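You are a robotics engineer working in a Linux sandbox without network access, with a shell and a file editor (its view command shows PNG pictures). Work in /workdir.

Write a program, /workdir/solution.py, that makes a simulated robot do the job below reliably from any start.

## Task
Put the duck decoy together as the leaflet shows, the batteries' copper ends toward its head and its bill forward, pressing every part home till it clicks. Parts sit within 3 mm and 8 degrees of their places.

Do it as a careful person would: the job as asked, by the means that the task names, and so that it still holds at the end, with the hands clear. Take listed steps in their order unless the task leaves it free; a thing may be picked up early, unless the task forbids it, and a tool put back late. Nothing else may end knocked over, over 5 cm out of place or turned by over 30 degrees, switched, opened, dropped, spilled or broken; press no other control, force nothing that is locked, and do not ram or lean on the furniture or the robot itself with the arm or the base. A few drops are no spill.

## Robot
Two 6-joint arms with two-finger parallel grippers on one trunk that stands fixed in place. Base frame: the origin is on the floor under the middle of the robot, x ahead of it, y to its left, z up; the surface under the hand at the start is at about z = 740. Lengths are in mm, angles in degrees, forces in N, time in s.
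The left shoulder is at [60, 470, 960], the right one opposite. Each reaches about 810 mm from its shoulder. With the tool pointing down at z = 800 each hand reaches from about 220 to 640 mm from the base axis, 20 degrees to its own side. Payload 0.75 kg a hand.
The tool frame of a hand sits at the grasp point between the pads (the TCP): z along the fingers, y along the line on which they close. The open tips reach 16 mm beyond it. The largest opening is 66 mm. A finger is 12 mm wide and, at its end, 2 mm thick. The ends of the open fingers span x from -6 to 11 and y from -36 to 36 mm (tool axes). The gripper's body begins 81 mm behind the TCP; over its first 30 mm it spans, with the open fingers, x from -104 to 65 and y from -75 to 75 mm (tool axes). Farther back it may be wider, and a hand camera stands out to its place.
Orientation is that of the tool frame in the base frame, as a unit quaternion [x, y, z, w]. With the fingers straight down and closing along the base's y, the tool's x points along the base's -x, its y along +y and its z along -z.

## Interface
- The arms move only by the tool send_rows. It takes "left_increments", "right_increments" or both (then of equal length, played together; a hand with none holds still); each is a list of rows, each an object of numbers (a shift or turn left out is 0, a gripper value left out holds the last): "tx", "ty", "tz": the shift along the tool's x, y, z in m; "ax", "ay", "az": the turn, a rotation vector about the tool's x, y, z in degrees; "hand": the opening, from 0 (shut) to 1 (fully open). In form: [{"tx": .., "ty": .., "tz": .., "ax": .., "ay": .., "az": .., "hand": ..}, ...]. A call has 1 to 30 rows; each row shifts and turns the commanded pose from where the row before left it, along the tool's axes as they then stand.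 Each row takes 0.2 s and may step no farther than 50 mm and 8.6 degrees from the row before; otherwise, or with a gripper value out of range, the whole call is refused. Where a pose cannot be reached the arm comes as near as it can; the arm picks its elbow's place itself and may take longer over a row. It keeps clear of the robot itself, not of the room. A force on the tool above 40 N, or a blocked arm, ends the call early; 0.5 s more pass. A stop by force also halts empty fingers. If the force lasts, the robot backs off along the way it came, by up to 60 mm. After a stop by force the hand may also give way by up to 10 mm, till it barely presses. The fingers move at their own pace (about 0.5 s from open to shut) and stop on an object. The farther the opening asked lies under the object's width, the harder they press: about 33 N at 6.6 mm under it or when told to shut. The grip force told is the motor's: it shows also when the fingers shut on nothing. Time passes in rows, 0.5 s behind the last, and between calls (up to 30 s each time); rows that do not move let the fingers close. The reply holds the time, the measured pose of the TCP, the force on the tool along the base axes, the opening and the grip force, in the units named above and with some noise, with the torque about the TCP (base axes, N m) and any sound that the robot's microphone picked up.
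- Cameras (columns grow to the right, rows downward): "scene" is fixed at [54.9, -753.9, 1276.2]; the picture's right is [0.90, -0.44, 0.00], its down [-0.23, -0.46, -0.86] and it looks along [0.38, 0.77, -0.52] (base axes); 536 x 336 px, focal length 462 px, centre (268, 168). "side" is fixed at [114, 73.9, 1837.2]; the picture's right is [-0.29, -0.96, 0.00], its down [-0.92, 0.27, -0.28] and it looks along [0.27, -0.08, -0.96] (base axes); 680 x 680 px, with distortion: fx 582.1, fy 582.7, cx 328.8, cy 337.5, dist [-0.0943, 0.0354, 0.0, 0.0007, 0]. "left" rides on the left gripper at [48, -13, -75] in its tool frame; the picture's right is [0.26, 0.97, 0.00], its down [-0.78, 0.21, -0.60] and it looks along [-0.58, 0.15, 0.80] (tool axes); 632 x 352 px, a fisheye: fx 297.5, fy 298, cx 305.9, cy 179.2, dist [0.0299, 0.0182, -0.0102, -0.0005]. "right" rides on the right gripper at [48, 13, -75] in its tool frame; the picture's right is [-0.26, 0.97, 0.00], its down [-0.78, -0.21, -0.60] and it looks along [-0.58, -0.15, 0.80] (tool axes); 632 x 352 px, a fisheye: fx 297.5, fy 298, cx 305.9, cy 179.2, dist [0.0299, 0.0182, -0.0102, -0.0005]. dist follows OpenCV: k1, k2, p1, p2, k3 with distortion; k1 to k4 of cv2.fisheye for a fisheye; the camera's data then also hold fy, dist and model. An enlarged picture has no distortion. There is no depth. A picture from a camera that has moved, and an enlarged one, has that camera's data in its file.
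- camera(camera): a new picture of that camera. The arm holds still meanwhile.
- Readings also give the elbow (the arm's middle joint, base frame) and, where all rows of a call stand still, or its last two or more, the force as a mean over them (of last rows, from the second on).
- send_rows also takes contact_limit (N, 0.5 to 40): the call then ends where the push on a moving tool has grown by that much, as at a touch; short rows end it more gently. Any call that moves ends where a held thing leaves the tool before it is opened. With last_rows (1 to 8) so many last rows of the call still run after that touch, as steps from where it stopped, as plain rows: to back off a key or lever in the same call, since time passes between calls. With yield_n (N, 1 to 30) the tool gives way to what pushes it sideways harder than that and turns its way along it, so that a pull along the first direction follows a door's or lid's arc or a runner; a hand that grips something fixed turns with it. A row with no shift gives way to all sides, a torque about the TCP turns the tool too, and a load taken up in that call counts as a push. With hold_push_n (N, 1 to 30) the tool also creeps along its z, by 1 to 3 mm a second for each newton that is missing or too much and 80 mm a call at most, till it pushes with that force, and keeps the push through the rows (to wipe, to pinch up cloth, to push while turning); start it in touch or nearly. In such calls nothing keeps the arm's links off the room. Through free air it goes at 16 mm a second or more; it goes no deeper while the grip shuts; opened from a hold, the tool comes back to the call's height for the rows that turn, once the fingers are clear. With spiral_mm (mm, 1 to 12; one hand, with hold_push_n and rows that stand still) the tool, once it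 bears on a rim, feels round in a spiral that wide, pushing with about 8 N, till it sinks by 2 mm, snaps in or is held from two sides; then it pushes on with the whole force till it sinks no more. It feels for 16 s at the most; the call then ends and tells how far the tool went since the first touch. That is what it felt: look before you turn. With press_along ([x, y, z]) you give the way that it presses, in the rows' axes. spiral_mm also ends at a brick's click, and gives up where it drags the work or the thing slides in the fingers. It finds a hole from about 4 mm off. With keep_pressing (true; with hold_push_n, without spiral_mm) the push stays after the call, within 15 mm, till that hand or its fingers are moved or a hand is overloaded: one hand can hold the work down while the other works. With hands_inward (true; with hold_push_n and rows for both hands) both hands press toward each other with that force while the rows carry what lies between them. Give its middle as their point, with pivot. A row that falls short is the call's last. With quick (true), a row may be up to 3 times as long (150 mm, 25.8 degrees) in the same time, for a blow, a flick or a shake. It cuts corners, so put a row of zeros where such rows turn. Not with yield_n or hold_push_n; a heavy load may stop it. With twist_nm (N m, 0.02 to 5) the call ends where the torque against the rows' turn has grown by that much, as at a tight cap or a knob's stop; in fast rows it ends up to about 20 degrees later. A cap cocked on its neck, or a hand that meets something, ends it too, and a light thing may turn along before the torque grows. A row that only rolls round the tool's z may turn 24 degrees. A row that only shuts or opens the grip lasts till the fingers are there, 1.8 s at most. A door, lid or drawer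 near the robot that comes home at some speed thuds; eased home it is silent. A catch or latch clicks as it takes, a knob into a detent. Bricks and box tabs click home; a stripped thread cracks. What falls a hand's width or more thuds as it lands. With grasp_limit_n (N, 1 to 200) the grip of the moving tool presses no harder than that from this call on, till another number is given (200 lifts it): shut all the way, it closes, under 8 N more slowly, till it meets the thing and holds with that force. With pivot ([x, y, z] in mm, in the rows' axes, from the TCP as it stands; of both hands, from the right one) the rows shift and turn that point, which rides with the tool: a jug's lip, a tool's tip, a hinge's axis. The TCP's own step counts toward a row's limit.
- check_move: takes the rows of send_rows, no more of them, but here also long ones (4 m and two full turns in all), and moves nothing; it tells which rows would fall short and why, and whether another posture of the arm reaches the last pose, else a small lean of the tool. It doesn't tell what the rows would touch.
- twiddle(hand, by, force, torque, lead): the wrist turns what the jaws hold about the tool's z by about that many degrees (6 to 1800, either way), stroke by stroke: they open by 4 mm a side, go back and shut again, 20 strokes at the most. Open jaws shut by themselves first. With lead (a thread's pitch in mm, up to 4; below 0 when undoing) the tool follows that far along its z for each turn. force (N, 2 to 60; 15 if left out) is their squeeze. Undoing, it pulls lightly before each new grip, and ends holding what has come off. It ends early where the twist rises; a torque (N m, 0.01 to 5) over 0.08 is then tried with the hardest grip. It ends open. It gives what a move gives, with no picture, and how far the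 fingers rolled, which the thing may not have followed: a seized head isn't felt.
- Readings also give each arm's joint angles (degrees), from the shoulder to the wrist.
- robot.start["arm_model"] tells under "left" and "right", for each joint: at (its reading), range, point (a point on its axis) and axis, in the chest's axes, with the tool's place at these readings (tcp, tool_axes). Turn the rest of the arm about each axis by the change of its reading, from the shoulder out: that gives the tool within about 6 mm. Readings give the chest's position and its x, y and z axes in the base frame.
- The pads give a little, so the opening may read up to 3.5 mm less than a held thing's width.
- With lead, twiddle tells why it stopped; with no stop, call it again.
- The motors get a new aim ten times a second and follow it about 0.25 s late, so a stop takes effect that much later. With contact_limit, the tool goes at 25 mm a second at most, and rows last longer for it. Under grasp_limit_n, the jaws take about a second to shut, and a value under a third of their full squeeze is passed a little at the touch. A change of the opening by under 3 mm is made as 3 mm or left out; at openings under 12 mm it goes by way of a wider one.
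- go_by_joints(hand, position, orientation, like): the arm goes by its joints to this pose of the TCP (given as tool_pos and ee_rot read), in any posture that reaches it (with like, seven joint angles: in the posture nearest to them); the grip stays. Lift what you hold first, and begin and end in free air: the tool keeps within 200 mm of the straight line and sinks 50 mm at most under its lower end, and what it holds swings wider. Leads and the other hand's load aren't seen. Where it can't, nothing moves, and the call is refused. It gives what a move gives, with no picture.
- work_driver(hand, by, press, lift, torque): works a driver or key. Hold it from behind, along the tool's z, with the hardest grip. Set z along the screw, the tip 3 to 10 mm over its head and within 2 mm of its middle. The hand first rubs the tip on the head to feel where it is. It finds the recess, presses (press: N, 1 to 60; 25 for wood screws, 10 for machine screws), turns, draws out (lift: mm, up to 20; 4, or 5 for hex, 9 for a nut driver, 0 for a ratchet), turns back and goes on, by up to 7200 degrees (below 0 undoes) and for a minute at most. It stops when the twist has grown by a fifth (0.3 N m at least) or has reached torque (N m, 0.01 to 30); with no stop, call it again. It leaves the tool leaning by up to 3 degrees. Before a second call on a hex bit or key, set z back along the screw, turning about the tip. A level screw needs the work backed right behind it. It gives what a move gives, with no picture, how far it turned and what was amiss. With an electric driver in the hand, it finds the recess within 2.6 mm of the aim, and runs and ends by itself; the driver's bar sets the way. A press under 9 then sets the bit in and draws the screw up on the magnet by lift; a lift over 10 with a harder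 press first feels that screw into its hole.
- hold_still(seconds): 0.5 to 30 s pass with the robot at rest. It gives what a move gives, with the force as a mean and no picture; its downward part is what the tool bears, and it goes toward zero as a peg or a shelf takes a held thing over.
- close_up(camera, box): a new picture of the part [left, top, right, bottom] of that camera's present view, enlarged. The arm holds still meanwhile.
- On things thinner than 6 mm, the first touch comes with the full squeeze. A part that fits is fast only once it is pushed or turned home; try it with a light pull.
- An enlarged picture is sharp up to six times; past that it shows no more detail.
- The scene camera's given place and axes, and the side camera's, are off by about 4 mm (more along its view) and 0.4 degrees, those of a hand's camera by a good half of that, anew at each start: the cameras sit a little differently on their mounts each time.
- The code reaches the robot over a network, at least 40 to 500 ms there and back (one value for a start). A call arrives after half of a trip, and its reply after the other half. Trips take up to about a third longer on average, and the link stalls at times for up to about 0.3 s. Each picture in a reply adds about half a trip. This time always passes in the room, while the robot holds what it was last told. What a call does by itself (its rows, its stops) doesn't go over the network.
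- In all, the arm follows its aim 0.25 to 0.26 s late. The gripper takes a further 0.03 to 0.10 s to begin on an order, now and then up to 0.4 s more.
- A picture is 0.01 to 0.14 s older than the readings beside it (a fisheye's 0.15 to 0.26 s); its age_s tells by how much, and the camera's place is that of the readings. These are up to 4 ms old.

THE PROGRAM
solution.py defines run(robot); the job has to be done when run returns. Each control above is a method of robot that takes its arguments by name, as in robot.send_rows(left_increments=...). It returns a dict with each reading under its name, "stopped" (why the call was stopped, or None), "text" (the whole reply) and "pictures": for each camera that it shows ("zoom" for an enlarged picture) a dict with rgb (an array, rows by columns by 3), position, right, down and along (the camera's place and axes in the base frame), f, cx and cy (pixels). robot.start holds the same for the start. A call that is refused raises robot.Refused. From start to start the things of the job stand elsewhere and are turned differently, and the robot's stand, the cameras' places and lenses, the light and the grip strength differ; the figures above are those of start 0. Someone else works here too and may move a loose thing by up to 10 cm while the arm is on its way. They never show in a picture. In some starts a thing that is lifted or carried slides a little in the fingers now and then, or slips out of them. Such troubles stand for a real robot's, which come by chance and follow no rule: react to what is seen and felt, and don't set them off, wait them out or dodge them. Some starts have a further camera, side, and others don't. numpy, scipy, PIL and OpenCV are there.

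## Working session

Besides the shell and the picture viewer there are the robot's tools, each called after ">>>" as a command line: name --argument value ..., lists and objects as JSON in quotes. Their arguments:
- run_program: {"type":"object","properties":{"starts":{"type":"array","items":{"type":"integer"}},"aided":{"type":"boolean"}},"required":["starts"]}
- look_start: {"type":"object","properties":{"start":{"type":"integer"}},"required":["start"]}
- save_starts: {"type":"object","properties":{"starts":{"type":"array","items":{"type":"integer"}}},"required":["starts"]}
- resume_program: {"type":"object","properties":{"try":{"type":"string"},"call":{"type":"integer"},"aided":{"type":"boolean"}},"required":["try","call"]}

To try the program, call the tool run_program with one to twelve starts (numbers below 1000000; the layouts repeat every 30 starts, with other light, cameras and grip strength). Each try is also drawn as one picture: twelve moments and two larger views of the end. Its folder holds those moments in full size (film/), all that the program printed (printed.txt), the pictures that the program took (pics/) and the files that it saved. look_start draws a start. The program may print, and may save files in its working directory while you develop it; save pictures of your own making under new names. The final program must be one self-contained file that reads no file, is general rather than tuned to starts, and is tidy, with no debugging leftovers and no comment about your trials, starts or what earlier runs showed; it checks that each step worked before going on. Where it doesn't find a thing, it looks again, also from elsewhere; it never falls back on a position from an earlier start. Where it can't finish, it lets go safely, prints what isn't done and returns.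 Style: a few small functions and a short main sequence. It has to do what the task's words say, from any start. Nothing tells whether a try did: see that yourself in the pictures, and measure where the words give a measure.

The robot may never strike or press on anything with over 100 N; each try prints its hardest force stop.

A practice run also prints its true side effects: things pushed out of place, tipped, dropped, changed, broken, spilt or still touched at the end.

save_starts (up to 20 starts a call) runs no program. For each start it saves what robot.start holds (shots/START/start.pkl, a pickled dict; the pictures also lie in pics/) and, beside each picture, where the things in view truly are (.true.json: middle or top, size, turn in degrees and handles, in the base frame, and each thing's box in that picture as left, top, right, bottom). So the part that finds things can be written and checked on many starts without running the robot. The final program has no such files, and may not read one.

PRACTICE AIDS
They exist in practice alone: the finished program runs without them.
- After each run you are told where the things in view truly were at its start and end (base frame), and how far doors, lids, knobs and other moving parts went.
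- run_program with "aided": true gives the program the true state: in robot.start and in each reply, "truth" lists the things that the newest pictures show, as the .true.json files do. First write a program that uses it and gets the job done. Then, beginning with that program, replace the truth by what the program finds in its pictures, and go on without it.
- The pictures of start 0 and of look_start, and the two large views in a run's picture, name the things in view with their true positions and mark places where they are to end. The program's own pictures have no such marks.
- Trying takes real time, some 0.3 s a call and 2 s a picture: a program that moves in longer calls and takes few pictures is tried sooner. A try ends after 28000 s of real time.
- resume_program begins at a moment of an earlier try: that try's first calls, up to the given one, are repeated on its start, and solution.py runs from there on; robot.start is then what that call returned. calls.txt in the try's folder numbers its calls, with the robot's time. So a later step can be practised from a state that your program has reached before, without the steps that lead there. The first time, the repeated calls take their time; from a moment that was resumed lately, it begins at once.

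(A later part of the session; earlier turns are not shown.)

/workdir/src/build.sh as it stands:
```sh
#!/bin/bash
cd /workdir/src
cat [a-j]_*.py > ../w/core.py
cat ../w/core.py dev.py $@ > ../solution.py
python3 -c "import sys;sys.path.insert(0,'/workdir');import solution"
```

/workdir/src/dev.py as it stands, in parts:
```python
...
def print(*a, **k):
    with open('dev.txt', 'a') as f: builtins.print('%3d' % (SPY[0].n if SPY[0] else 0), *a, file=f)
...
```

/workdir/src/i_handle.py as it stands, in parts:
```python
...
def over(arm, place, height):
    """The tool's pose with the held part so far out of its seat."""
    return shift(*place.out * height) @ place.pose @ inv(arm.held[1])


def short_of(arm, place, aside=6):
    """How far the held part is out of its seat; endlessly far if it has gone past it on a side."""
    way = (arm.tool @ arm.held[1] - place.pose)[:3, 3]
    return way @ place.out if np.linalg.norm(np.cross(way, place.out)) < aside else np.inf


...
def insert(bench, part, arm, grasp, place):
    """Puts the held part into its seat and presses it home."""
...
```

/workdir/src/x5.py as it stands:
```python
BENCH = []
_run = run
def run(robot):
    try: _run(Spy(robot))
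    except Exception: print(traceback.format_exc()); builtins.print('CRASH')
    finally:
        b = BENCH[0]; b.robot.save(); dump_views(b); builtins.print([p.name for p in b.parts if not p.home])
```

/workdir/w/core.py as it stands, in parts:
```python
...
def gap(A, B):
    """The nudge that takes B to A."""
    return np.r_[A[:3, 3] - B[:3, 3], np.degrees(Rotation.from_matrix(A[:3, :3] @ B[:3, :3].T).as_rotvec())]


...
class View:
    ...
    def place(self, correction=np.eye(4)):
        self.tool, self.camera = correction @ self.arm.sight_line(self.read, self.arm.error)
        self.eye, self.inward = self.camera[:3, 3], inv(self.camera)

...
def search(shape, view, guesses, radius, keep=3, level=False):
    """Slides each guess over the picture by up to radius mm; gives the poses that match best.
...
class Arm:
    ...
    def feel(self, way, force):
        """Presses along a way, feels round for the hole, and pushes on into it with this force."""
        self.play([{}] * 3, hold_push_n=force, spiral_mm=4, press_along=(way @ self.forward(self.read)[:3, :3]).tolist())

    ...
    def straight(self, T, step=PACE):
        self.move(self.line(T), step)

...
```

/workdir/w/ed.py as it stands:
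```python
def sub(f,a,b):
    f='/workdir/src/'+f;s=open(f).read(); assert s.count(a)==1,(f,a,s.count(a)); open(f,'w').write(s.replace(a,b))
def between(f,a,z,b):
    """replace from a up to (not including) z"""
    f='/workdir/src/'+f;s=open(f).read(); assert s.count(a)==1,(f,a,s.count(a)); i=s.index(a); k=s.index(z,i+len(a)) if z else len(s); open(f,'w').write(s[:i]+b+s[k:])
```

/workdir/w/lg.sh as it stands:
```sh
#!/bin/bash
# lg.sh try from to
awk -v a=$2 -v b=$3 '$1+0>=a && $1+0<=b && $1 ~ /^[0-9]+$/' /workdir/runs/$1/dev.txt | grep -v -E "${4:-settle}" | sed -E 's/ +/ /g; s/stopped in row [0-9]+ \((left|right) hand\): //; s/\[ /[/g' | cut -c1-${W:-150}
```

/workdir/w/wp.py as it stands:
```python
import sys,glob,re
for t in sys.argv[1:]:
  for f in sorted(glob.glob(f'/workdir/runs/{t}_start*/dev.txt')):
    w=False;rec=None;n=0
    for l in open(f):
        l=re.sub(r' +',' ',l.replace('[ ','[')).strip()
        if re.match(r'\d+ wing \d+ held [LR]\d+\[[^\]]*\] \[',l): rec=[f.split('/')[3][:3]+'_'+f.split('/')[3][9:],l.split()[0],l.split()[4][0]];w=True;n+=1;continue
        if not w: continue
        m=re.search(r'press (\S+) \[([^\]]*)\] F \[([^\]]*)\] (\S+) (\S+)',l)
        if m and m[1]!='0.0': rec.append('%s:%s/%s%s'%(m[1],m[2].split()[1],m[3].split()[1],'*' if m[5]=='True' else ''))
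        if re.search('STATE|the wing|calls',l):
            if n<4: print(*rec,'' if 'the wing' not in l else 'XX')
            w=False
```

View /workdir/runs/036_start65/film.png

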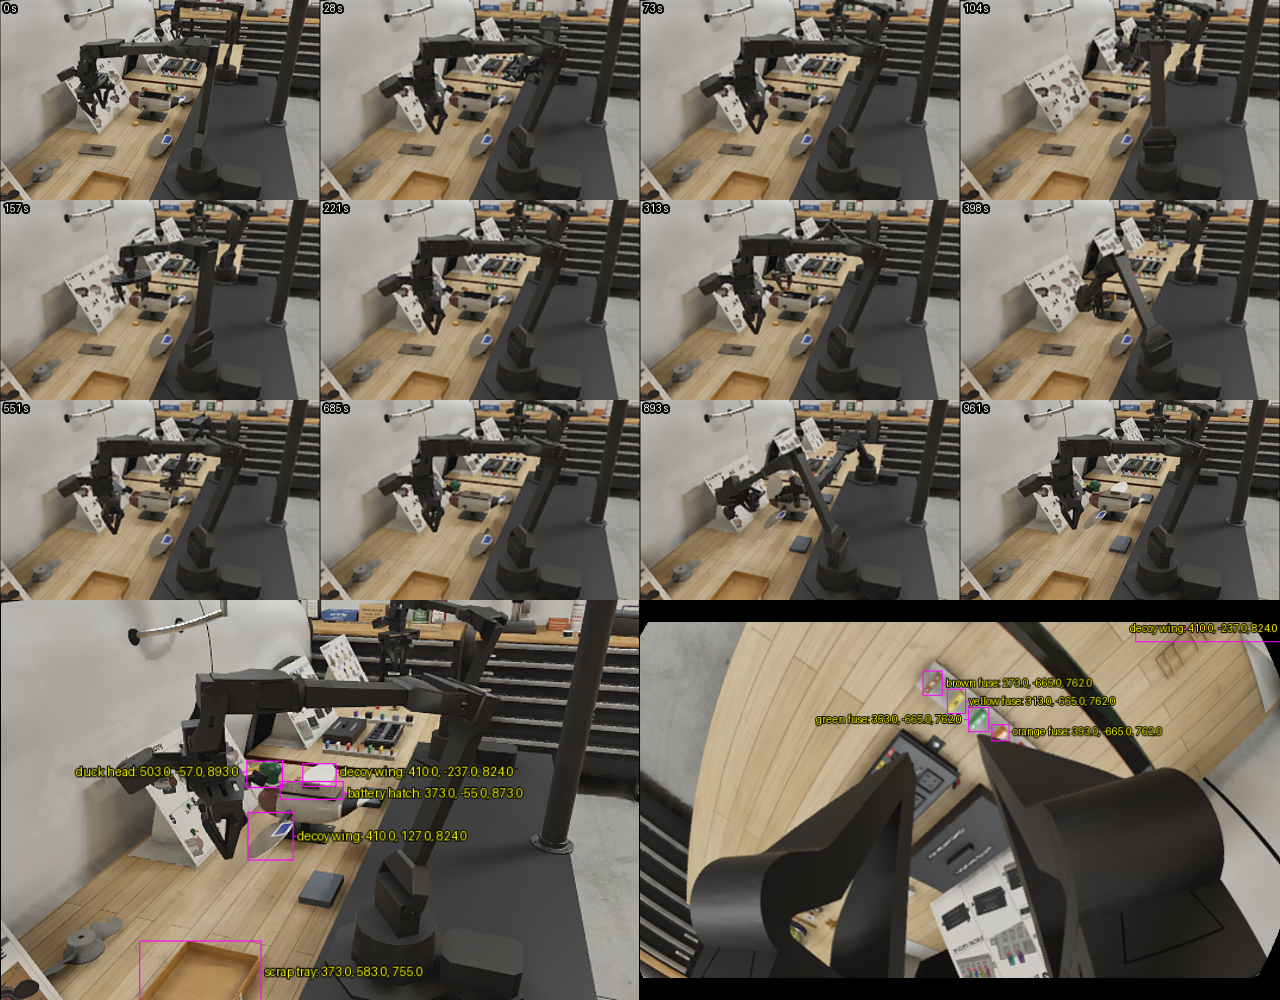

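```bash
cd /workdir; python3 - <<'E'
import sys,glob,re
for f in sorted(glob.glob('/workdir/runs/036_start*/dev.txt')):
    w=False
    for l in open(f):
        l=re.sub(r' +',' ',l.replace('[ ','[')).strip()
        if re.match(r'\d+ wing \d+ held [LR]\d+\[[^\]]*\] \[',l): rec=[f.split('/')[3][9:],l.split()[0],l.split()[4]+l.split()[5]+l.split()[6]];w=True;continue
        if not w: continue
        if ' second ' in l: rec.append('S'+' '.join(re.search(r'\[([^\]]*)\]',l)[1].split()[:3])+'|'+'/'.join(l.split()[-2:]))
        if re.search(r' (above|felt) ',l): g=re.findall(r'\[([^\]]*)\]',l);rec.append(l.split()[1][:2]+'('+' '.join(g[0].split()[:3])+')'+('F'+','.join('%.0f'%float(x) for x in g[1].split()) if 'felt' in l else ''))
        if re.search('STATE|the wing|calls',l): print(*rec,'' if 'the wing' not in l else 'XX');w=False
E
w/lg.sh 036_start70 545 605 "settle|duck|wide" | cut -c1-170
```

```text
62 435 L16[0.-0.-1.] S-1.4 1.4 -3.4|0.86/127 ab(-0.7 0.4 0.) fe(0.2 0.7 -3.2)F-0,-0,-0 
62 500 R16[0.70.3-0.7] S-0.4 -0.1 1.1|0.85/175 ab(-0.2 -0.3 -0.9) fe(4.5 -9.2 -4.3)F-3,-2,2 fe(0.5 1.2 1.2)F-1,-2,-1 
65 340 L17[-0.2-0.3-0.9] S0.1 -0.2 0.2|0.69/211 ab(-0.9 -0.3 -0.4) fe(2.9 10.9 6.4)F0,-0,-2 fe(12.1 -25.2 39.4)F2,-0,0 XX
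65 359 L16[-0.3-0.3-0.9] S-1.7 0.2 -2.2|0.70/166 ab(0.7 0.1 0.1) fe(0.6 -2.9 -0.)F-1,1,-2 
65 428 R17[0.80.2-0.5] S1.2 -0.2 -1.2|0.89/149 ab(0.7 -0.4 -0.3) fe(2.3 -0.4 -0.3)F-5,-4,3 
66 414 L16[0.-0.2-1. S3.6 0.2 -0.3|0.95/193 ab(-0.1 0.7 -0.9) fe(4.7 10.6 5.8)F-3,2,5 fe(3.5 7.3 1.6)F-0,8,-1 fe(3.4 1.3 0.7)F2,-0,-0 
66 497 R15[0.70.3-0.6] S-0.7 -0.8 0.8|0.80/116 ab(-0.9 -0.5 -0.) fe(4.4 -11.8 10.)F-0,-0,0 XX
66 517 R15[0.70.2-0.7] S1.1 1.5 0.1|0.78/129 ab(-0.4 -0.5 -0.8) fe(1. 3.8 -1.1)F-2,-3,4 
68 322 L16[0.-0.2-1. S-2.5 0.4 -2.|0.67/283 ab(-1.6 1. -2.8) fe(-2.8 4.1 -3.8)F-3,2,4 fe(-3.2 0.4 -2.6)F-2,3,3 
68 408 R16[0.-0.-1.] S-0.2 -0.3 -0.8|0.66/108 ab(-0.3 -0.5 0.3) fe(0.9 1. -1.2)F-1,0,8 
69 433 L16[-0.0.-1.] S0.1 0.1 -0.3|0.99/152 ab(-0.7 -0.2 -0.4) fe(1.5 -0.9 -1.3)F0,0,2 
69 496 R16[0.70.3-0.7] S-1.1 -2.6 -4.1|0.99/159 ab(-0.8 -0.3 -0.3) fe(0.5 -2.6 -4.5)F-2,-2,2 fe(-0.3 -1.5 -4.2)F-2,-1,3 
70 460 L16[-0.0.-1.] S0. -0. 0.1|0.70/158 ab(-0.1 0.3 0.5) fe(7.2 -14.5 17.5)F4,7,-0 XX
70 473 L16[-0.0.-1.] S0.3 -0.6 1.7|0.72/185 ab(-0.2 -0.1 0.6) fe(0.5 9.1 6.4)F-0,0,1 fe(1.8 0.2 3.1)F1,-0,1 
70 547 R16[0.70.3-0.7] S-0.8 2.5 2.3|0.88/165 ab(0.4 -1. -0.1) fe(8.1 38.6 43.6)F-1,-2,-0 XX
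70 567 R16[0.70.3-0.7] S-3.7 -3.6 -1.1|0.95/115 ab(-0.3 -0.4 -0.4) fe(8. 22.9 32.)F-0,0,-0 XX
70 584 R16[0.70.3-0.7] S1.5 -0. -0.8|0.92/173 ab(0.1 0.4 -0.6) fe(7.8 16. 22.9)F0,-0,-0 XX
70 603 R16[0.70.2-0.7] S-0.9 -0.6 1.6|0.80/181 ab(-0.6 -1. 0.3) fe(2.5 1.4 -1.7)F1,-2,2 
71 373 L17[-0.30.-1. S1.7 -1.3 3.3|0.79/234 ab(-0.8 -0.4 -0.1) fe(1.1 4.8 1.4)F-1,0,2 fe(1.2 -2.9 3.9)F-0,11,10 
71 443 L16[0.70.3-0.7] S0.1 0.1 0.2|0.69/144 ab(0.2 0.4 0.9) fe(1. -0.1 1.4)F3,-4,1 
73 480 L16[0.-0.2-1. S2.1 1.3 -0.8|0.79/196 ab(-0.2 -1.3 -0.6) fe(0.2 2.1 -1.7)F11,9,9 
73 554 R16[0.70.3-0.7] S1.3 -0.7 1.|0.90/145 ab(-0.1 -0.7 0.4) fe(-6.4 38.7 42.7)F-1,-1,-0 XX
73 576 R16[0.70.2-0.7] S1.2 1.1 2.9|0.91/187 ab(-0.1 -0.5 -0.7) fe(0.3 -7.8 4.6)F-1,-1,2 fe(1.6 -0. 3.3)F-0,-1,0 
546 in hand [-0.2 0.1 0.8 -0.2 -0. -0.1] 0.88 217 slid [-0.2 -0. 1.1 -0.2 0.1 0. ] 0.88 217
547 wing 1 held R16[0.7 0.3 -0.7] [466.1 26.5 820.8]
554 in hand [0. 0. 0. -0.1 0.1 -0.1] 0.87 218 slid [-0.8 -0.1 1.9 -1. 0.5 -0.6] 0.87 213
560 second [-0.8 2.5 2.3 0.4 1.2 0.2] 2 0.88 165
564 above [0.4 -1. -0.1 0.2 0.5 -0.4] F [-0.4 -0.2 -2.5]
565 ** None it sank and bears again, or is held fro [[-1.8, 16.9, 12.5]]
565 felt [8.1 38.6 43.6 1.9 -1.8 -1.7] F [-1.2 -1.8 -0.3] 14.6 False
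565 the wing caught on its way in
567 wing 1 held R16[0.7 0.3 -0.7] [466.1 26.5 820.8]
570 in hand [0.4 0. 0. -0.1 -0.1 0.3] 0.53 219 slid [2.1 0.5 4.4 0.5 1.2 -0.7] 0.85 212
576 second [-3.7 -3.6 -1.1 0.9 -0.9 0.7] 2 0.95 115
581 above [-0.3 -0.4 -0.4 -0.3 0. -0.2] F [1.2 3.2 -3. ]
582 ** None it sank and bears again, or is held fro [[4.8, 41.9, 24.9]]
582 felt [8. 22.9 32. 1.2 -1.9 -0.7] F [-0.2 0. -0.1] 14.7 False
582 the wing caught on its way in
584 wing 1 held R16[0.7 0.3 -0.7] [466.1 26.5 820.8]
587 in hand [-0.8 -0.1 -0. -0.3 0.2 -0.2] 0.33 228 slid [-1.9 -2.3 -1. -0.9 0.2 -0.2] 0.88 222
596 second [1.5 -0. -0.8 1.1 -1.3 -0.1] 2 0.92 173
600 above [0.1 0.4 -0.6 -0.1 -0.2 -0. ] F [1.5 1.7 -2.4]
601 ** None it sank and bears again, or is held fro [[3.6, 33.9, 14.8]]
601 felt [7.8 16. 22.9 0.6 -1.7 -1.1] F [0.2 -0.1 -0.4] 14.7 False
601 the wing caught on its way in
603 wing 1 held R16[0.7 0.2 -0.7] [466.1 26.5 820.8]
```

```bash
cd /workdir/w; export OMP_NUM_THREADS=1 OPENBLAS_NUM_THREADS=1; cat > e16.py <<'E'
from ed import *
F='i_handle.py'
between(F,"    for _ in range(4):\n        arm.feel","def insert(bench",'''    height = place.mouth - 6
    for _ in range(4):
        arm.straight(over(arm, place, height), 5)
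        print('  in %.0f' % height, gap(arm.tool, over(arm, place, height)), 'F', arm.force, arm.width, arm.clicked)  #dev
        arm.feel(-place.out, 8)
        print('  felt', gap(arm.tool, over(arm, place, 0)), 'F', arm.force, arm.width, arm.clicked)  #dev
        height = short_of(arm, place, 10)
        if arm.clicked or not 2.5 < height < place.clear:
            break
    return arm.clicked or abs(height) < 6


''')
E
python3 e16.py; cd ../src; ./build.sh x5.py; cd ..; w/lg.sh 036_start62 295 322 "settle|duck|wide" | cut -c1-170;  w/lg.sh 036_start69 218 246 "settle|duck|wide" | cut -c1-170
```

```text
295 second [-0.3 0.2 0.8 0.8 0.5 0.1] 2 0.73 1154
300 above [-0.5 -0.5 0.4 -0. -0. 0.2] F [-0.1 0.2 -0.9]
301 in 1 [0.2 -0.7 1.6 -0.1 -0.3 -0.1] F [0.1 -1.3 6.8] 10.8 False
302 in -2 [0.4 -0.9 4.6 -0.3 -0.5 -0. ] F [-3.2 -0.2 12.8] 10.8 False
303 press 8 [0.5 -0.9 2.1 -0.2 -0.5 0. ] F [-0.6 -0.3 13.1] 10.8 False
304 press 14 [0.2 -0.7 2.1 -0.2 -0.4 0. ] F [-0.4 0.2 16.3] 10.8 False
305 press 20 [-0.1 -0.3 2.2 0. -0.3 -0.1] F [0.3 -0.4 19. ] 10.8 False
306 press 0.0 [0.1 -0.8 3.8 -0.1 -0. -0.1] F [0.7 -0.3 0. ] 10.8 False
306 the hatch caught on its way in
308 hatch 1 held L12[0.3 -0. -1. ] [427.3 92.6 865. ]
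311 in hand [0.2 -0. 0.8 -0.1 -0.2 -0.1] 0.96 390 slid [0.2 0. 1. -0.3 0.1 -0.1] 0.96 389
314 second [0.1 0.6 -2.4 0.6 1.4 0.4] 2 0.69 1155
318 above [0.2 0.4 -1.6 0.1 -0.2 -0. ] F [4. -4.5 -1.2]
319 in 1 [0.3 -0.3 -0.2 -0.1 -0.2 0.1] F [0.7 -1.3 2.9] 10.8 False
320 in -2 [0.6 -0.3 2.9 -0.2 -0.3 0.1] F [1.3 -1.1 7.3] 10.8 False
321 press 8 [0.6 -0.2 -0. -0.2 -0.3 0.1] F [2.8 -3.9 9.6] 10.8 False
322 press 14 [0.4 -0.3 -0.2 -0.2 -0.3 0.1] F [3.4 -2.8 15.5] 10.8 False
220 in hand [-0. 0.1 -0.1 0. -0.1 -0.2] 0.90 110 slid [-0. 0.1 -0.1 0.2 -0.3 -0.5] 0.90 110
223 second [0.1 0.1 0.7 1.2 0.3 0.3] 2 0.66 212
226 above [-0.7 0.3 -1.7 -0.1 0.5 -0.1] F [1.1 -0.5 0.4]
227 in 18 [0.5 -0.2 3.2 -0. -0.3 -0.1] F [1.4 0.3 6.6] 25.0 False
227 the battery caught on its way in
229 battery 6 held L26[0. -0. -1.] [409.6 101.2 849.2]
232 in hand [-0.2 0.2 0. 0. -0.1 -0.1] 0.67 108 slid [0. 0. 1. 0. -5.6 0.2] 0.89 107
235 second [-0.8 -0.2 -1.1 0.4 1.4 -0. ] 2 0.73 186
240 above [0.6 -0.6 1. -0.2 -0.2 0.1] F [1.9 -3.3 -1.8]
241 in 18 [-1. 1.7 -1.9 0.2 0.1 0. ] F [-0.6 2.2 0.1] 25.0 False
242 in 13 [1.3 -0.6 2.1 -0.4 -0.3 -0.1] F [-0.4 1. 0.1] 25.0 False
243 in 8 [-0.7 0.2 -0.5 0.1 0.1 -0.1] F [0.1 -0.3 0.5] 25.0 False
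244 in 3 [-0.1 -0.5 -0. -0. 0.1 -0.1] F [0. -0.3 0.5] 25.0 False
245 in -2 [0.4 -0.2 1.6 -0.1 0. -0. ] F [-0.4 1.7 8.7] 25.0 False
246 ** snap None []
246 press 8 [0.8 -0.1 -1.4 -0.1 -0.1 -0. ] F [1.4 -1.5 13.6] 25.0 True
```

>>> run_program --starts '[70,72,74,75,76,77,78,79]'

```text
start 70: the program ran to its end; ended at 1327 s after 574 calls; force stops 0; side effects: none; picture: runs/037_start70/film.png
truly, at the start (base frame, mm): decoy battery middle [689.0, -205.0, 753.0], turned -32.0 degrees; decoy battery middle [432.0, -180.0, 753.0], turned -60.0 degrees; remote receiver middle [454.0, 217.0, 747.0], turned 111.0 degrees; battery hatch middle [480.0, 395.0, 752.0], turned -34.0 degrees; duck head middle [440.0, -69.0, 759.0], turned 89.0 degrees; decoy wing middle [316.0, 340.0, 759.0], turned 0.0 degrees; decoy wing middle [316.0, -150.0, 759.0], turned 180.0 degrees; duck decoy leaflet middle [696.0, 85.0, 873.0], turned -82.0 degrees
truly, at the end (base frame, mm): decoy battery middle [411.0, 95.0, 849.0], turned 0.0 degrees; decoy battery middle [463.0, 95.0, 849.0], turned -1.0 degrees; remote receiver middle [366.0, 95.0, 844.0], turned 179.0 degrees; battery hatch middle [423.0, 95.0, 873.0], turned 180.0 degrees; duck head middle [554.0, 95.0, 892.0], turned 0.0 degrees; decoy wing middle [460.0, 277.0, 824.0], turned 0.0 degrees; decoy wing middle [460.0, -87.0, 824.0], turned 0.0 degrees; brown fuse middle [323.0, -515.0, 762.0], turned 0.0 degrees; yellow fuse middle [363.0, -515.0, 762.0], turned 0.0 degrees; green fuse middle [403.0, -515.0, 762.0], turned 0.0 degrees; orange fuse middle [443.0, -515.0, 762.0], turned 0.0 degrees; scrap tray middle [423.0, 733.0, 755.0], turned -90.0 degrees; red fuse middle [483.0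, -515.0, 762.0], turned 0.0 degrees; white fuse middle [523.0, -515.0, 762.0], turned 0.0 degrees; fuse block lid middle [550.0, -720.0, 767.0], turned -90.0 degrees
[]

start 72: the program ran to its end; ended at 1102 s after 537 calls; force stops 0; side effects: none; picture: runs/037_start72/film.png
truly, at the start (base frame, mm): decoy battery middle [554.0, -209.0, 753.0], turned -10.0 degrees; decoy battery middle [381.0, 23.0, 753.0], turned 99.0 degrees; remote receiver middle [392.0, 135.0, 747.0], turned -61.0 degrees; battery hatch middle [604.0, 374.0, 752.0], turned 150.0 degrees; duck head middle [656.0, -252.0, 759.0], turned 25.0 degrees; decoy wing middle [416.0, 340.0, 759.0], turned 0.0 degrees; decoy wing middle [416.0, -150.0, 759.0], turned 180.0 degrees
truly, at the end (base frame, mm): decoy battery middle [563.0, 95.0, 849.0], turned 0.0 degrees; decoy battery middle [511.0, 95.0, 849.0], turned 0.0 degrees; remote receiver middle [466.0, 95.0, 844.0], turned 179.0 degrees; battery hatch middle [523.0, 95.0, 873.0], turned 180.0 degrees; duck head middle [654.0, 95.0, 892.0], turned -1.0 degrees; decoy wing middle [560.0, 277.0, 824.0], turned 0.0 degrees; decoy wing middle [560.0, -87.0, 824.0], turned 0.0 degrees; brown fuse middle [423.0, -515.0, 762.0], turned 0.0 degrees; yellow fuse middle [463.0, -515.0, 762.0], turned 0.0 degrees; green fuse middle [503.0, -515.0, 762.0], turned 0.0 degrees; orange fuse middle [543.0, -515.0, 762.0], turned 0.0 degrees; scrap tray middle [523.0, 733.0, 755.0], turned -90.0 degrees
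[]

start 74: the program ran to its end; ended at 1252 s after 590 calls; force stops 0; side effects: none; picture: runs/037_start74/film.png
truly, at the start (base frame, mm): decoy battery middle [529.0, -147.0, 756.0], turned -167.0 degrees; decoy battery middle [464.0, -83.0, 753.0], turned -101.0 degrees; remote receiver middle [567.0, 422.0, 747.0], turned 78.0 degrees; battery hatch middle [496.0, 254.0, 752.0], turned -137.0 degrees; duck head middle [451.0, -200.0, 759.0], turned -58.0 degrees; decoy wing middle [316.0, 340.0, 759.0], turned 0.0 degrees; decoy wing middle [316.0, -150.0, 759.0], turned 180.0 degrees; duck decoy leaflet middle [707.0, 153.0, 873.0], turned -88.0 degrees
truly, at the end (base frame, mm): decoy battery middle [411.0, 95.0, 849.0], turned 0.0 degrees; decoy battery middle [463.0, 95.0, 849.0], turned 1.0 degrees; remote receiver middle [366.0, 95.0, 844.0], turned -180.0 degrees; battery hatch middle [423.0, 95.0, 873.0], turned 180.0 degrees; duck head middle [553.0, 96.0, 893.0], turned 0.0 degrees; decoy wing middle [460.0, 277.0, 824.0], turned 0.0 degrees; decoy wing middle [460.0, -87.0, 824.0], turned 0.0 degrees; brown fuse middle [323.0, -515.0, 762.0], turned 0.0 degrees; yellow fuse middle [363.0, -515.0, 762.0], turned 0.0 degrees; green fuse middle [403.0, -515.0, 762.0], turned 0.0 degrees; orange fuse middle [443.0, -515.0, 762.0], turned 0.0 degrees; scrap tray middle [423.0, 733.0, 755.0], turned -90.0 degrees; red fuse middle [483.0, -515.0, 762.0], turned 0.0 degrees; white fuse middle [523.0, -515.0, 762.0], turned 0.0 degrees; fuse block lid middle [550.0, -720.0, 767.0], turned -90.0 degrees
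[]

start 75: the program ran to its end; ended at 1286 s after 573 calls; force stops 0; side effects: none; picture: runs/037_start75/film.png
truly, at the start (base frame, mm): decoy battery middle [445.0, -464.0, 753.0], turned 82.0 degrees; decoy battery middle [690.0, -505.0, 753.0], turned -39.0 degrees; remote receiver middle [534.0, 255.0, 747.0], turned 95.0 degrees; battery hatch middle [455.0, 143.0, 752.0], turned 10.0 degrees; duck head middle [428.0, -318.0, 759.0], turned 72.0 degrees; decoy wing middle [316.0, 90.0, 759.0], turned 0.0 degrees; decoy wing middle [316.0, -400.0, 759.0], turned 180.0 degrees; duck decoy leaflet middle [678.0, -108.0, 873.0], turned -82.0 degrees
truly, at the end (base frame, mm): decoy battery middle [463.0, -155.0, 849.0], turned -1.0 degrees; decoy battery middle [411.0, -155.0, 849.0], turned 0.0 degrees; remote receiver middle [366.0, -155.0, 844.0], turned -179.0 degrees; battery hatch middle [423.0, -155.0, 873.0], turned 0.0 degrees; duck head middle [556.0, -157.0, 892.0], turned -1.0 degrees; decoy wing middle [460.0, 27.0, 824.0], turned 0.0 degrees; decoy wing middle [460.0, -337.0, 824.0], turned 0.0 degrees; brown fuse middle [323.0, -765.0, 762.0], turned 0.0 degrees; yellow fuse middle [363.0, -765.0, 762.0], turned 0.0 degrees; green fuse middle [403.0, -765.0, 762.0], turned 0.0 degrees; orange fuse middle [443.0, -765.0, 762.0], turned 0.0 degrees; scrap tray middle [423.0, 483.0, 755.0], turned -90.0 degrees; red fuse middle [483.0, -765.0, 762.0], turned 0.0 degrees; white fuse middle [523.0, -765.0, 762.0], turned 0.0 degrees
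[]

start 76: the program ran to its end; ended at 1023 s after 496 calls; force stops 0; side effects: none; picture: runs/037_start76/film.png
truly, at the start (base frame, mm): decoy battery middle [465.0, -277.0, 753.0], turned 171.0 degrees; decoy battery middle [521.0, -116.0, 753.0], turned -110.0 degrees; remote receiver middle [584.0, 372.0, 747.0], turned -95.0 degrees; battery hatch middle [546.0, 245.0, 752.0], turned 90.0 degrees; duck head middle [434.0, 232.0, 759.0], turned -131.0 degrees; decoy wing middle [316.0, 340.0, 759.0], turned 0.0 degrees; decoy wing middle [316.0, -150.0, 759.0], turned 180.0 degrees
truly, at the end (base frame, mm): decoy battery middle [411.0, 95.0, 849.0], turned 0.0 degrees; decoy battery middle [463.0, 95.0, 849.0], turned 0.0 degrees; remote receiver middle [366.0, 95.0, 844.0], turned 1.0 degrees; battery hatch middle [423.0, 95.0, 873.0], turned 180.0 degrees; duck head middle [554.0, 96.0, 893.0], turned 0.0 degrees; decoy wing middle [460.0, 277.0, 824.0], turned 0.0 degrees; decoy wing middle [460.0, -87.0, 824.0], turned 0.0 degrees; brown fuse middle [323.0, -515.0, 762.0], turned 0.0 degrees; yellow fuse middle [363.0, -515.0, 762.0], turned 0.0 degrees; green fuse middle [403.0, -515.0, 762.0], turned 0.0 degrees; orange fuse middle [443.0, -515.0, 762.0], turned 0.0 degrees; scrap tray middle [423.0, 733.0, 755.0], turned -90.0 degrees; red fuse middle [483.0, -515.0, 762.0], turned 0.0 degrees; white fuse middle [523.0, -515.0, 762.0], turned 0.0 degrees; fuse block lid middle [550.0, -720.0, 767.0], turned -90.0 degrees; blue fuse middle [563.0, -515.0, 762.0], turned 0.0 degrees
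[]

start 77: the program ran to its end; ended at 1044 s after 463 calls; force stops 0; side effects: none; picture: runs/037_start77/film.png
truly, at the start (base frame, mm): decoy battery middle [467.0, -271.0, 753.0], turned 16.0 degrees; decoy battery middle [432.0, -332.0, 753.0], turned 177.0 degrees; remote receiver middle [649.0, 206.0, 747.0], turned -144.0 degrees; battery hatch middle [511.0, 45.0, 752.0], turned -3.0 degrees; duck head middle [577.0, -412.0, 763.0], turned 65.0 degrees; decoy wing middle [316.0, 140.0, 759.0], turned 0.0 degrees; decoy wing middle [316.0, -350.0, 759.0], turned 180.0 degrees
truly, at the end (base frame, mm): decoy battery middle [411.0, -105.0, 849.0], turned -1.0 degrees; decoy battery middle [463.0, -105.0, 849.0], turned 0.0 degrees; remote receiver middle [366.0, -105.0, 844.0], turned 180.0 degrees; battery hatch middle [423.0, -105.0, 873.0], turned 0.0 degrees; duck head middle [553.0, -105.0, 893.0], turned 0.0 degrees; decoy wing middle [460.0, 77.0, 824.0], turned 0.0 degrees; decoy wing middle [460.0, -287.0, 824.0], turned 0.0 degrees; brown fuse middle [323.0, -715.0, 762.0], turned 0.0 degrees; yellow fuse middle [363.0, -715.0, 762.0], turned 0.0 degrees; green fuse middle [403.0, -715.0, 762.0], turned 0.0 degrees; scrap tray middle [423.0, 533.0, 755.0], turned -90.0 degrees; orange fuse middle [443.0, -715.0, 762.0], turned 0.0 degrees; red fuse middle [483.0, -715.0, 762.0], turned 0.0 degrees; white fuse middle [523.0, -715.0, 762.0], turned 0.0 degrees
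[]

start 78: the program ran to its end; ended at 1131 s after 533 calls; force stops 1, the hardest at 43 N; side effects: none; picture: runs/037_start78/film.png
truly, at the start (base frame, mm): decoy battery middle [364.0, -470.0, 753.0], turned 172.0 degrees; decoy battery middle [422.0, -384.0, 753.0], turned 18.0 degrees; remote receiver middle [515.0, 275.0, 747.0], turned -99.0 degrees; battery hatch middle [452.0, 71.0, 752.0], turned 72.0 degrees; duck head middle [422.0, -267.0, 759.0], turned -61.0 degrees; decoy wing middle [266.0, 140.0, 759.0], turned 0.0 degrees; decoy wing middle [266.0, -350.0, 759.0], turned 180.0 degrees; duck decoy leaflet middle [677.0, -105.0, 873.0], turned -90.0 degrees
truly, at the end (base frame, mm): decoy battery middle [413.0, -105.0, 849.0], turned 1.0 degrees; decoy battery middle [361.0, -105.0, 849.0], turned 0.0 degrees; remote receiver middle [316.0, -105.0, 844.0], turned 179.0 degrees; battery hatch middle [373.0, -105.0, 874.0], turned 0.0 degrees; duck head middle [506.0, -105.0, 891.0], turned 0.0 degrees; decoy wing middle [410.0, 77.0, 824.0], turned 0.0 degrees; decoy wing middle [410.0, -287.0, 824.0], turned 0.0 degrees; brown fuse middle [273.0, -715.0, 762.0], turned 0.0 degrees; yellow fuse middle [313.0, -715.0, 762.0], turned 0.0 degrees; green fuse middle [353.0, -715.0, 762.0], turned 0.0 degrees; orange fuse middle [393.0, -715.0, 762.0], turned 0.0 degrees; scrap tray middle [373.0, 533.0, 755.0], turned -90.0 degrees; red fuse middle [433.0, -715.0, 762.0], turned 0.0 degrees; white fuse middle [473.0, -715.0, 762.0], turned 0.0 degrees; blue fuse middle [513.0, -715.0, 762.0], turned 0.0 degrees
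[]

start 79: the program ran to its end; ended at 1131 s after 540 calls; force stops 0; side effects: none; picture: runs/037_start79/film.png
truly, at the start (base frame, mm): decoy battery middle [431.0, -54.0, 753.0], turned 123.0 degrees; decoy battery middle [719.0, -238.0, 753.0], turned 31.0 degrees; remote receiver middle [539.0, 384.0, 747.0], turned 166.0 degrees; battery hatch middle [655.0, 461.0, 752.0], turned -109.0 degrees; duck head middle [518.0, 218.0, 759.0], turned -159.0 degrees; decoy wing middle [316.0, 340.0, 759.0], turned 0.0 degrees; decoy wing middle [316.0, -150.0, 759.0], turned -180.0 degrees
truly, at the end (base frame, mm): decoy battery middle [463.0, 95.0, 849.0], turned 1.0 degrees; decoy battery middle [411.0, 95.0, 849.0], turned 0.0 degrees; remote receiver middle [366.0, 95.0, 844.0], turned -1.0 degrees; battery hatch middle [423.0, 95.0, 873.0], turned -180.0 degrees; duck head middle [555.0, 97.0, 891.0], turned 1.0 degrees; decoy wing middle [460.0, 277.0, 824.0], turned 0.0 degrees; decoy wing middle [460.0, -87.0, 824.0], turned 0.0 degrees; brown fuse middle [323.0, -515.0, 762.0], turned 0.0 degrees; yellow fuse middle [363.0, -515.0, 762.0], turned 0.0 degrees; green fuse middle [403.0, -515.0, 762.0], turned 0.0 degrees; orange fuse middle [443.0, -515.0, 762.0], turned 0.0 degrees; scrap tray middle [423.0, 733.0, 755.0], turned -90.0 degrees; red fuse middle [483.0, -515.0, 762.0], turned 0.0 degrees; white fuse middle [523.0, -515.0, 762.0], turned 0.0 degrees; fuse block lid middle [550.0, -720.0, 767.0], turned -90.0 degrees
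[]
```

```bash
cd /workdir; export OMP_NUM_THREADS=1 OPENBLAS_NUM_THREADS=1; cp -r src old/src_037; python3 w/sm.py 037 | cut -c1-900; python3 w/wp.py 037; cat > w/wf.py <<'E'
import sys,glob,re
for f in sorted(glob.glob(f'/workdir/runs/{sys.argv[1]}_start*/dev.txt')):
    w=False
    for l in open(f):
        l=re.sub(r' +',' ',l.replace('[ ','[')).strip()
        if re.match(r'\d+ wing \d+ held [LR]\d+\[[^\]]*\] \[',l): rec=[f.split('/')[3][9:],l.split()[0],l.split()[4][0]];w=True;continue
        if not w: continue
        if re.search(r' (felt) ',l): g=re.findall(r'\[([^\]]*)\]',l);rec.append('('+' '.join(g[0].split()[:3])+')')
        if re.search('STATE|the wing|calls',l): print(*rec,'' if 'the wing' not in l else 'XX');w=False
E
python3 w/wf.py 037; grep -h "force" runs/037_start78/dev.txt | head
```

```text
037_start70  | s0:91 TR50 HL26 I snap>8  | s1:145 TR50 HL26 I snap>14 pop None 199 poke snap>8  | s2:214 TL26 HR25 HL26 I poke [289 receiver is not as it was seen before] TL26 [299 left arm : held thing left tool; comma] TL26 I poke snap>14  | s3:352 TL47 I snap>14  | s4:383 TR35 HL41 I poke snap>26  | s5:458 TL15 I snap>32 f  | s6:495 TR15 HL4 HR15 I f snap> f  | calls 574 real 1262 s robot 1327.1
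037_start72  | s0:114 TR50 HL26 I [164 battery caught on its way in] I snap> pop None 182 poke snap>8  | s1:194 TL26 [203 left arm cannot go straight on from he] I snap>  | s2:226 TL26 [231 receiver is not as it was seen before] TL26 [236 receiver is not as it was seen before] TL26 HR14 HL26 I poke snap>20  | s3:322 TL12 I snap>20  | s4:353 TR35 HL41 I poke snap>20  | s5:423 TL15 I snap>26 f  | s6:460 TR15 HL4 HR15 I f snap>  | calls 537 real 1141 s robot 1102.1
037_start74  | s0:120 TR50 HL26 I snap>  | s1:178 TR50 HL26 I snap>8  | s2:234 TL26 HR25 thud stop250 [250 left arm : held thing left tool; comma] V257 TL26 HR25 HL26 I snap>8 f  | s3:345 TL47 I snap>8  | s4:381 TR35 HL41 I poke snap>26  | s5:454 TL15 I f [483 wing caught on its way in] I f snap>14  | s6:510 TR15 [517 wing is not as it was seen before] TR15 HL4 HR15 I f snap>20 f  | calls 590 real 1271 s robot 1252.2
037_start75  | s0:110 TR26 I snap>  | s1:145 TR26 I snap>8  | s2:180 TL25 HR26 I poke snap>8  | s3:248 TL47 I f poke [290 hatch is not as it was seen before] TR12 I poke snap>14  | s4:333 TR35 I f [368 head caught on its way in] HL15 w17.6/15@382 HR35 [398 head is not as it was seen before] HR35 I poke snap>26  | s5:460 TR15 I f snap>32  | s6:495 TR15 HL4 HR15 I f snap>14  | calls 573 real 1271 s robot 1285.7
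037_start76  | s0:86 TR26 HL26 I snap>  | s1:138 TR26 HL26 I snap>8  | s2:195 TL26 HR25 HL26 I snap>14  | s3:269 TL47 w0.0/47@279 [282 fingers missed hatch] V286 TL12 I poke snap>20  | s4:334 TL35 I poke snap>50  | s5:385 TL15 I f snap> f  | s6:419 TR15 HL4 HR15 I snap> f  | calls 496 real 1014 s robot 1022.9
037_start77  | s0:98 TR26 I snap>  | s1:130 TR26 I snap>8  | s2:160 TL25 HR26 I f poke snap>14  | s3:230 TL47 I poke snap>14  | s4:281 TR35 HL35 I poke snap>20  | s5:354 TL15 I f snap>26 f  | s6:388 TR15 HL4 HR15 I snap> f  | calls 463 real 1026 s robot 1044.2
037_start78  | s0:96 TR26 I snap>  | s1:131 TR26 I snap>8  | s2:164 TL25 w0.0/25@174 [177 fingers missed receiver] V181 TL25 HR26 I snap>14  | s3:244 TL47 I snap>14  | s4:278 TR15 HL35 I f poke [340 head is not as it was seen before] TR41 I f poke [391 head has not clicked] TL35 I snap>14  | s5:432 TL15 I snap>20 f  | s6:459 TR15 HL4 HR15 I snap> f  | calls 533 real 1131 s robot 1130.5
037_start79  | s0:106 TR50 [111 battery is not as it was seen before] TR50 [116 battery is not where it should be] V120 TR50 HL26 I snap>  | s1:173 TR26 HL26 I snap>8  | s2:231 TL26 HR25 HL26 I snap>14  | s3:299 TL47 I poke snap>20  | s4:345 TL35 I f poke [380 head is not as it was seen before] TL41 I f poke snap>26  | s5:427 TL15 I f snap>32 f  | s6:463 TR15 HL4 HR15 I f snap>  | calls 540 real 1149 s robot 1130.5
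037_70 472 L 
037_70 544 R 
037_72 435 L 
037_72 509 R 8:5.1/-8.4* 
037_74 467 L XX
037_74 485 L 8:1.4/11. 14:1.2/15.6 20:-0.1/19.7* 
037_74 565 R 
037_75 472 R 8:-7.7/14.5* 
037_75 546 R 8:-1.9/-9.9 14:-1.6/-15.2 20:-0.7/-18.3* 
037_76 397 L 
037_76 469 R 
037_77 368 L 
037_77 442 R 
037_78 443 L 
037_78 509 R 
037_79 438 L 
037_79 511 R 8:1./-15.* 
70 472 L (3.9 0. -1.4) 
70 544 R (-1.1 -2.1 -5.1) (-1.8 -0.9 -5.) 
72 435 L (3.1 -1.8 -0.1) 
72 509 R (1.6 2.8 -0.) 
74 467 L (9.8 1.8 7.1) XX
74 485 L (0.9 1.5 -5.1) 
74 565 R (0.2 -9.4 -5.2) (0.3 3.2 1.9) 
75 472 R (1.5 -1.3 -0.1) 
75 546 R (0.6 -2.1 -3.3) 
76 397 L (-1.2 2.3 -3.) (-1.1 0.8 -2.7) 
76 469 R (2.9 1.6 -0.1) 
77 368 L (0.6 5.9 -3.3) (-1. -3.5 0.7) 
77 442 R (-0.2 0.8 0.2) 
78 443 L (1.8 1.1 -0.8) 
78 509 R (2.7 3. 1.3) 
79 438 L (-0.4 4.2 0.1) (-0.5 -2.3 1.7) 
79 511 R (-1.7 -0.6 -2.7) 
389       ** None stopped in row 3 (right hand): the force on the tool passed its limit  []
```

```bash
cd /workdir; w/lg.sh 037_start78 310 432 "settle|duck \[|wide|back \[|opened" | cut -c1-150
```

```text
315 in hand [0. 0. 0. 0.1 0.1 0.2] 0.76 250 slid [0. -0.3 0.2 0.5 0.1 0.8] 0.76 249
318 second [0.8 0.2 -0.9 1.5 -0.3 0.3] 2 0.67 455
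324 above [0.1 0.6 -1.3 0. 0.2 0.1] F [2.9 -6.5 -2.2]
325 in 10 [1.2 1. 2.7 0. -0.2 -0.1] F [-4.3 6. 10. ] 34.4 False
326 ** None it sank and bears again, or is held from [[-0.6, 2.2, -6.3]]
326 felt [0.2 3.3 6.5 -0.4 -0.3 0. ] F [-0.1 -2.1 0.2] 34.4 False
327 press 8 [0.2 3.3 6.6 -0.2 -0.2 -0.2] F [3.3 -5.2 2.3] 34.4 False
328 press 14 [0.1 3.4 6.2 -0.3 0. -0.1] F [4.7 -4.6 5.2] 34.4 False
329 press 20 [-0.1 3.5 4.9 -0.2 0.3 -0.2] F [7.3 -11. 8.8] 34.4 False
330 press 0.0 [-0.7 3.5 5.4 -0. 0.5 0.2] F [-1.1 2.5 -6.4] 34.4 False
333 poke right [-0. 0.3 -1. ]
340 look head [-0.7 -4.1 0.9 -1.4 -6.4 3.5] 0.70 176
340 the head is not as it was seen before
341 head 4 R41[0.8 0. -0.6] R41[0.7 0. -0.7] [480. -102.1 873. ]
345 look head [0. 0.2 1.7 1. -0.1 -4.7] 0.82 270
348 at grasp [-0.3 -1.6 -0.4 -0.1 0.1 -0. ] [-1.4 -2.7 0.4]
349 width 38.2 41 [0. -1.2 -0.3 0. 0.1 -0.1] [-5.1 -4.6 2.1]
351 in hand [-3.1 0.4 3.8 -2.5 -6.1 0.8] 0.86 219 slid [-3.1 0.4 3.8 -2.5 -6.1 0.8] 0.87 218
352 head 1 held R39[0.6 -0. -0.8] [481.4 -101.5 866.7]
355 in hand [0. -0. 0.1 0. 0. 0. ] 0.72 218 slid [-0. -0. 0.2 -0.5 -0.1 -0.9] 0.70 218
358 second [0.2 -0. -0.5 -0.3 1.1 -0.9] 2 0.64 493
365 above [-0.4 0.3 0.1 0.2 0.2 0.1] F [-1.6 -2.2 0. ]
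366 in 10 [1. 0. 2.9 0.3 -0.4 -0.2] F [0.1 -0.4 1.9] 38.2 False
367 felt [1.2 -0.8 2.5 0.4 -1.1 1.7] F [12. 3.4 7.7] 38.2 False
368 press 8 [-1.5 -1.1 3.2 0.1 -0.3 -0.2] F [9.3 2.4 5.2] 38.2 False
369 press 14 [-1.5 -1.1 3.2 0.2 -0.3 -0.3] F [11.7 3.8 9.7] 38.2 False
370 press 20 [-1.5 -1.1 3.2 0.1 -0.3 -0.2] F [13.9 5.9 15.9] 38.2 False
371 press 0.0 [-2.5 -0.9 3.3 0.1 0.2 -0.5] F [12.3 4.5 -8.5] 38.2 False
374 poke right [-0. 0.3 -1. ]
378 look head [1.3 0.9 1. -0.9 -4. 2.7] 0.73 191
382 at grasp [0.4 -2.8 1.3 -0.1 -0.2 -0.1] [0.6 -1.1 6.1]
383 press 8 [-0.1 0. -0.5 0.1 -0.2 -0.2] F [3.9 2.5 15.6] 0.0 False
384 press 14 [-1.1 -1.9 -0.7 0. 0. -0.3] F [0.8 -0.2 13.7] 0.0 False
385 press 20 [-1.5 -3.2 -1.1 -0.2 0. -0.3] F [0.7 0.2 22.2] 0.0 False
386 press 26 [-1.3 -3.6 -1.2 -0.2 0. -0.4] F [2.4 0.6 28.4] 0.0 False
387 press 32 [-1.6 -4.4 -1.9 -0.3 0.1 -0.4] F [4.8 4.2 33.7] 0.0 False
388 press 38 [-2.2 -5. -2.8 -0.3 0.3 -0.4] F [2.2 0.7 30.7] 0.0 False
389 ** None the force on the tool passed its limit []
389 press 44 [-1.9 -2.7 -2.2 -0. 0.1 -0.3] F [0.3 -0.4 0.3] 0.0 False
391 the head has not clicked
392 head 4 L35[0.7 -0.4 -0.6] L35[0.7 -0.4 -0.6] [480.2 -101.6 871. ]
399 look head [-0.2 -0.2 -2.3 3.6 1.2 -3.1] 0.83 223
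403 at grasp [-0.1 0.7 -0.9 0.3 0.2 0.2] [-2.4 5.8 0.8]
404 width 34.4 35 [0.1 0.8 -0.7 0.3 0.4 0.3] [-4. 5.4 3. ]
406 in hand [-0.8 -1.5 1.5 -0. -5.8 0.1] 0.66 162 slid [-1.1 -1.6 1.8 0.4 -6.4 0.3] 0.69 162
407 head 2 held L36[0.6 -0.3 -0.7] [481.4 -101.5 866.7]
410 in hand [0.8 -0. 1.2 0. 0.2 0.1] 0.68 161 slid [0.8 0.2 1.3 0.4 0.2 0.6] 0.69 160
413 second [1.9 -1.2 -0.3 -1.5 -2.8 -0.1] 2 0.56 218
420 above [-0.2 0.6 -1.6 0.4 0.1 -0. ] F [2.9 -3.4 -0.7]
421 in 10 [-1.4 0.7 1.1 0.4 0.2 -0. ] F [-4.1 4.1 4.8] 34.6 False
422 in 4 [-0.8 0.1 2.3 0.3 -0. -0.4] F [-3.5 1.4 7.8] 34.6 False
423 in -2 [0.2 -0.4 6.8 0.1 -0.9 -0.3] F [-6.1 8. 8.7] 34.4 False
424 press 8 [0.3 -0.2 4.4 0.1 -0.3 -0.2] F [-0.8 3.8 9.8] 34.4 False
425 press 14 [0.4 -0.2 3.6 0.2 -0.4 -0.1] F [1.4 -1.3 13.6] 34.4 False
426 ** snap None []
426 press 20 [-0.3 0.1 0.8 0.4 -0. -0.1] F [5.2 -9.7 15.3] 34.6 True
427 press 0.0 [-0.8 0.3 0.6 0.3 0.3 -0.2] F [0.7 0.2 -2. ] 34.4 True
432 look head [-0.4 -0.1 1.3 1.3 1.7 1.4] 0.83 222
432 STATE s5 call 432 time 918.7 real 930
```

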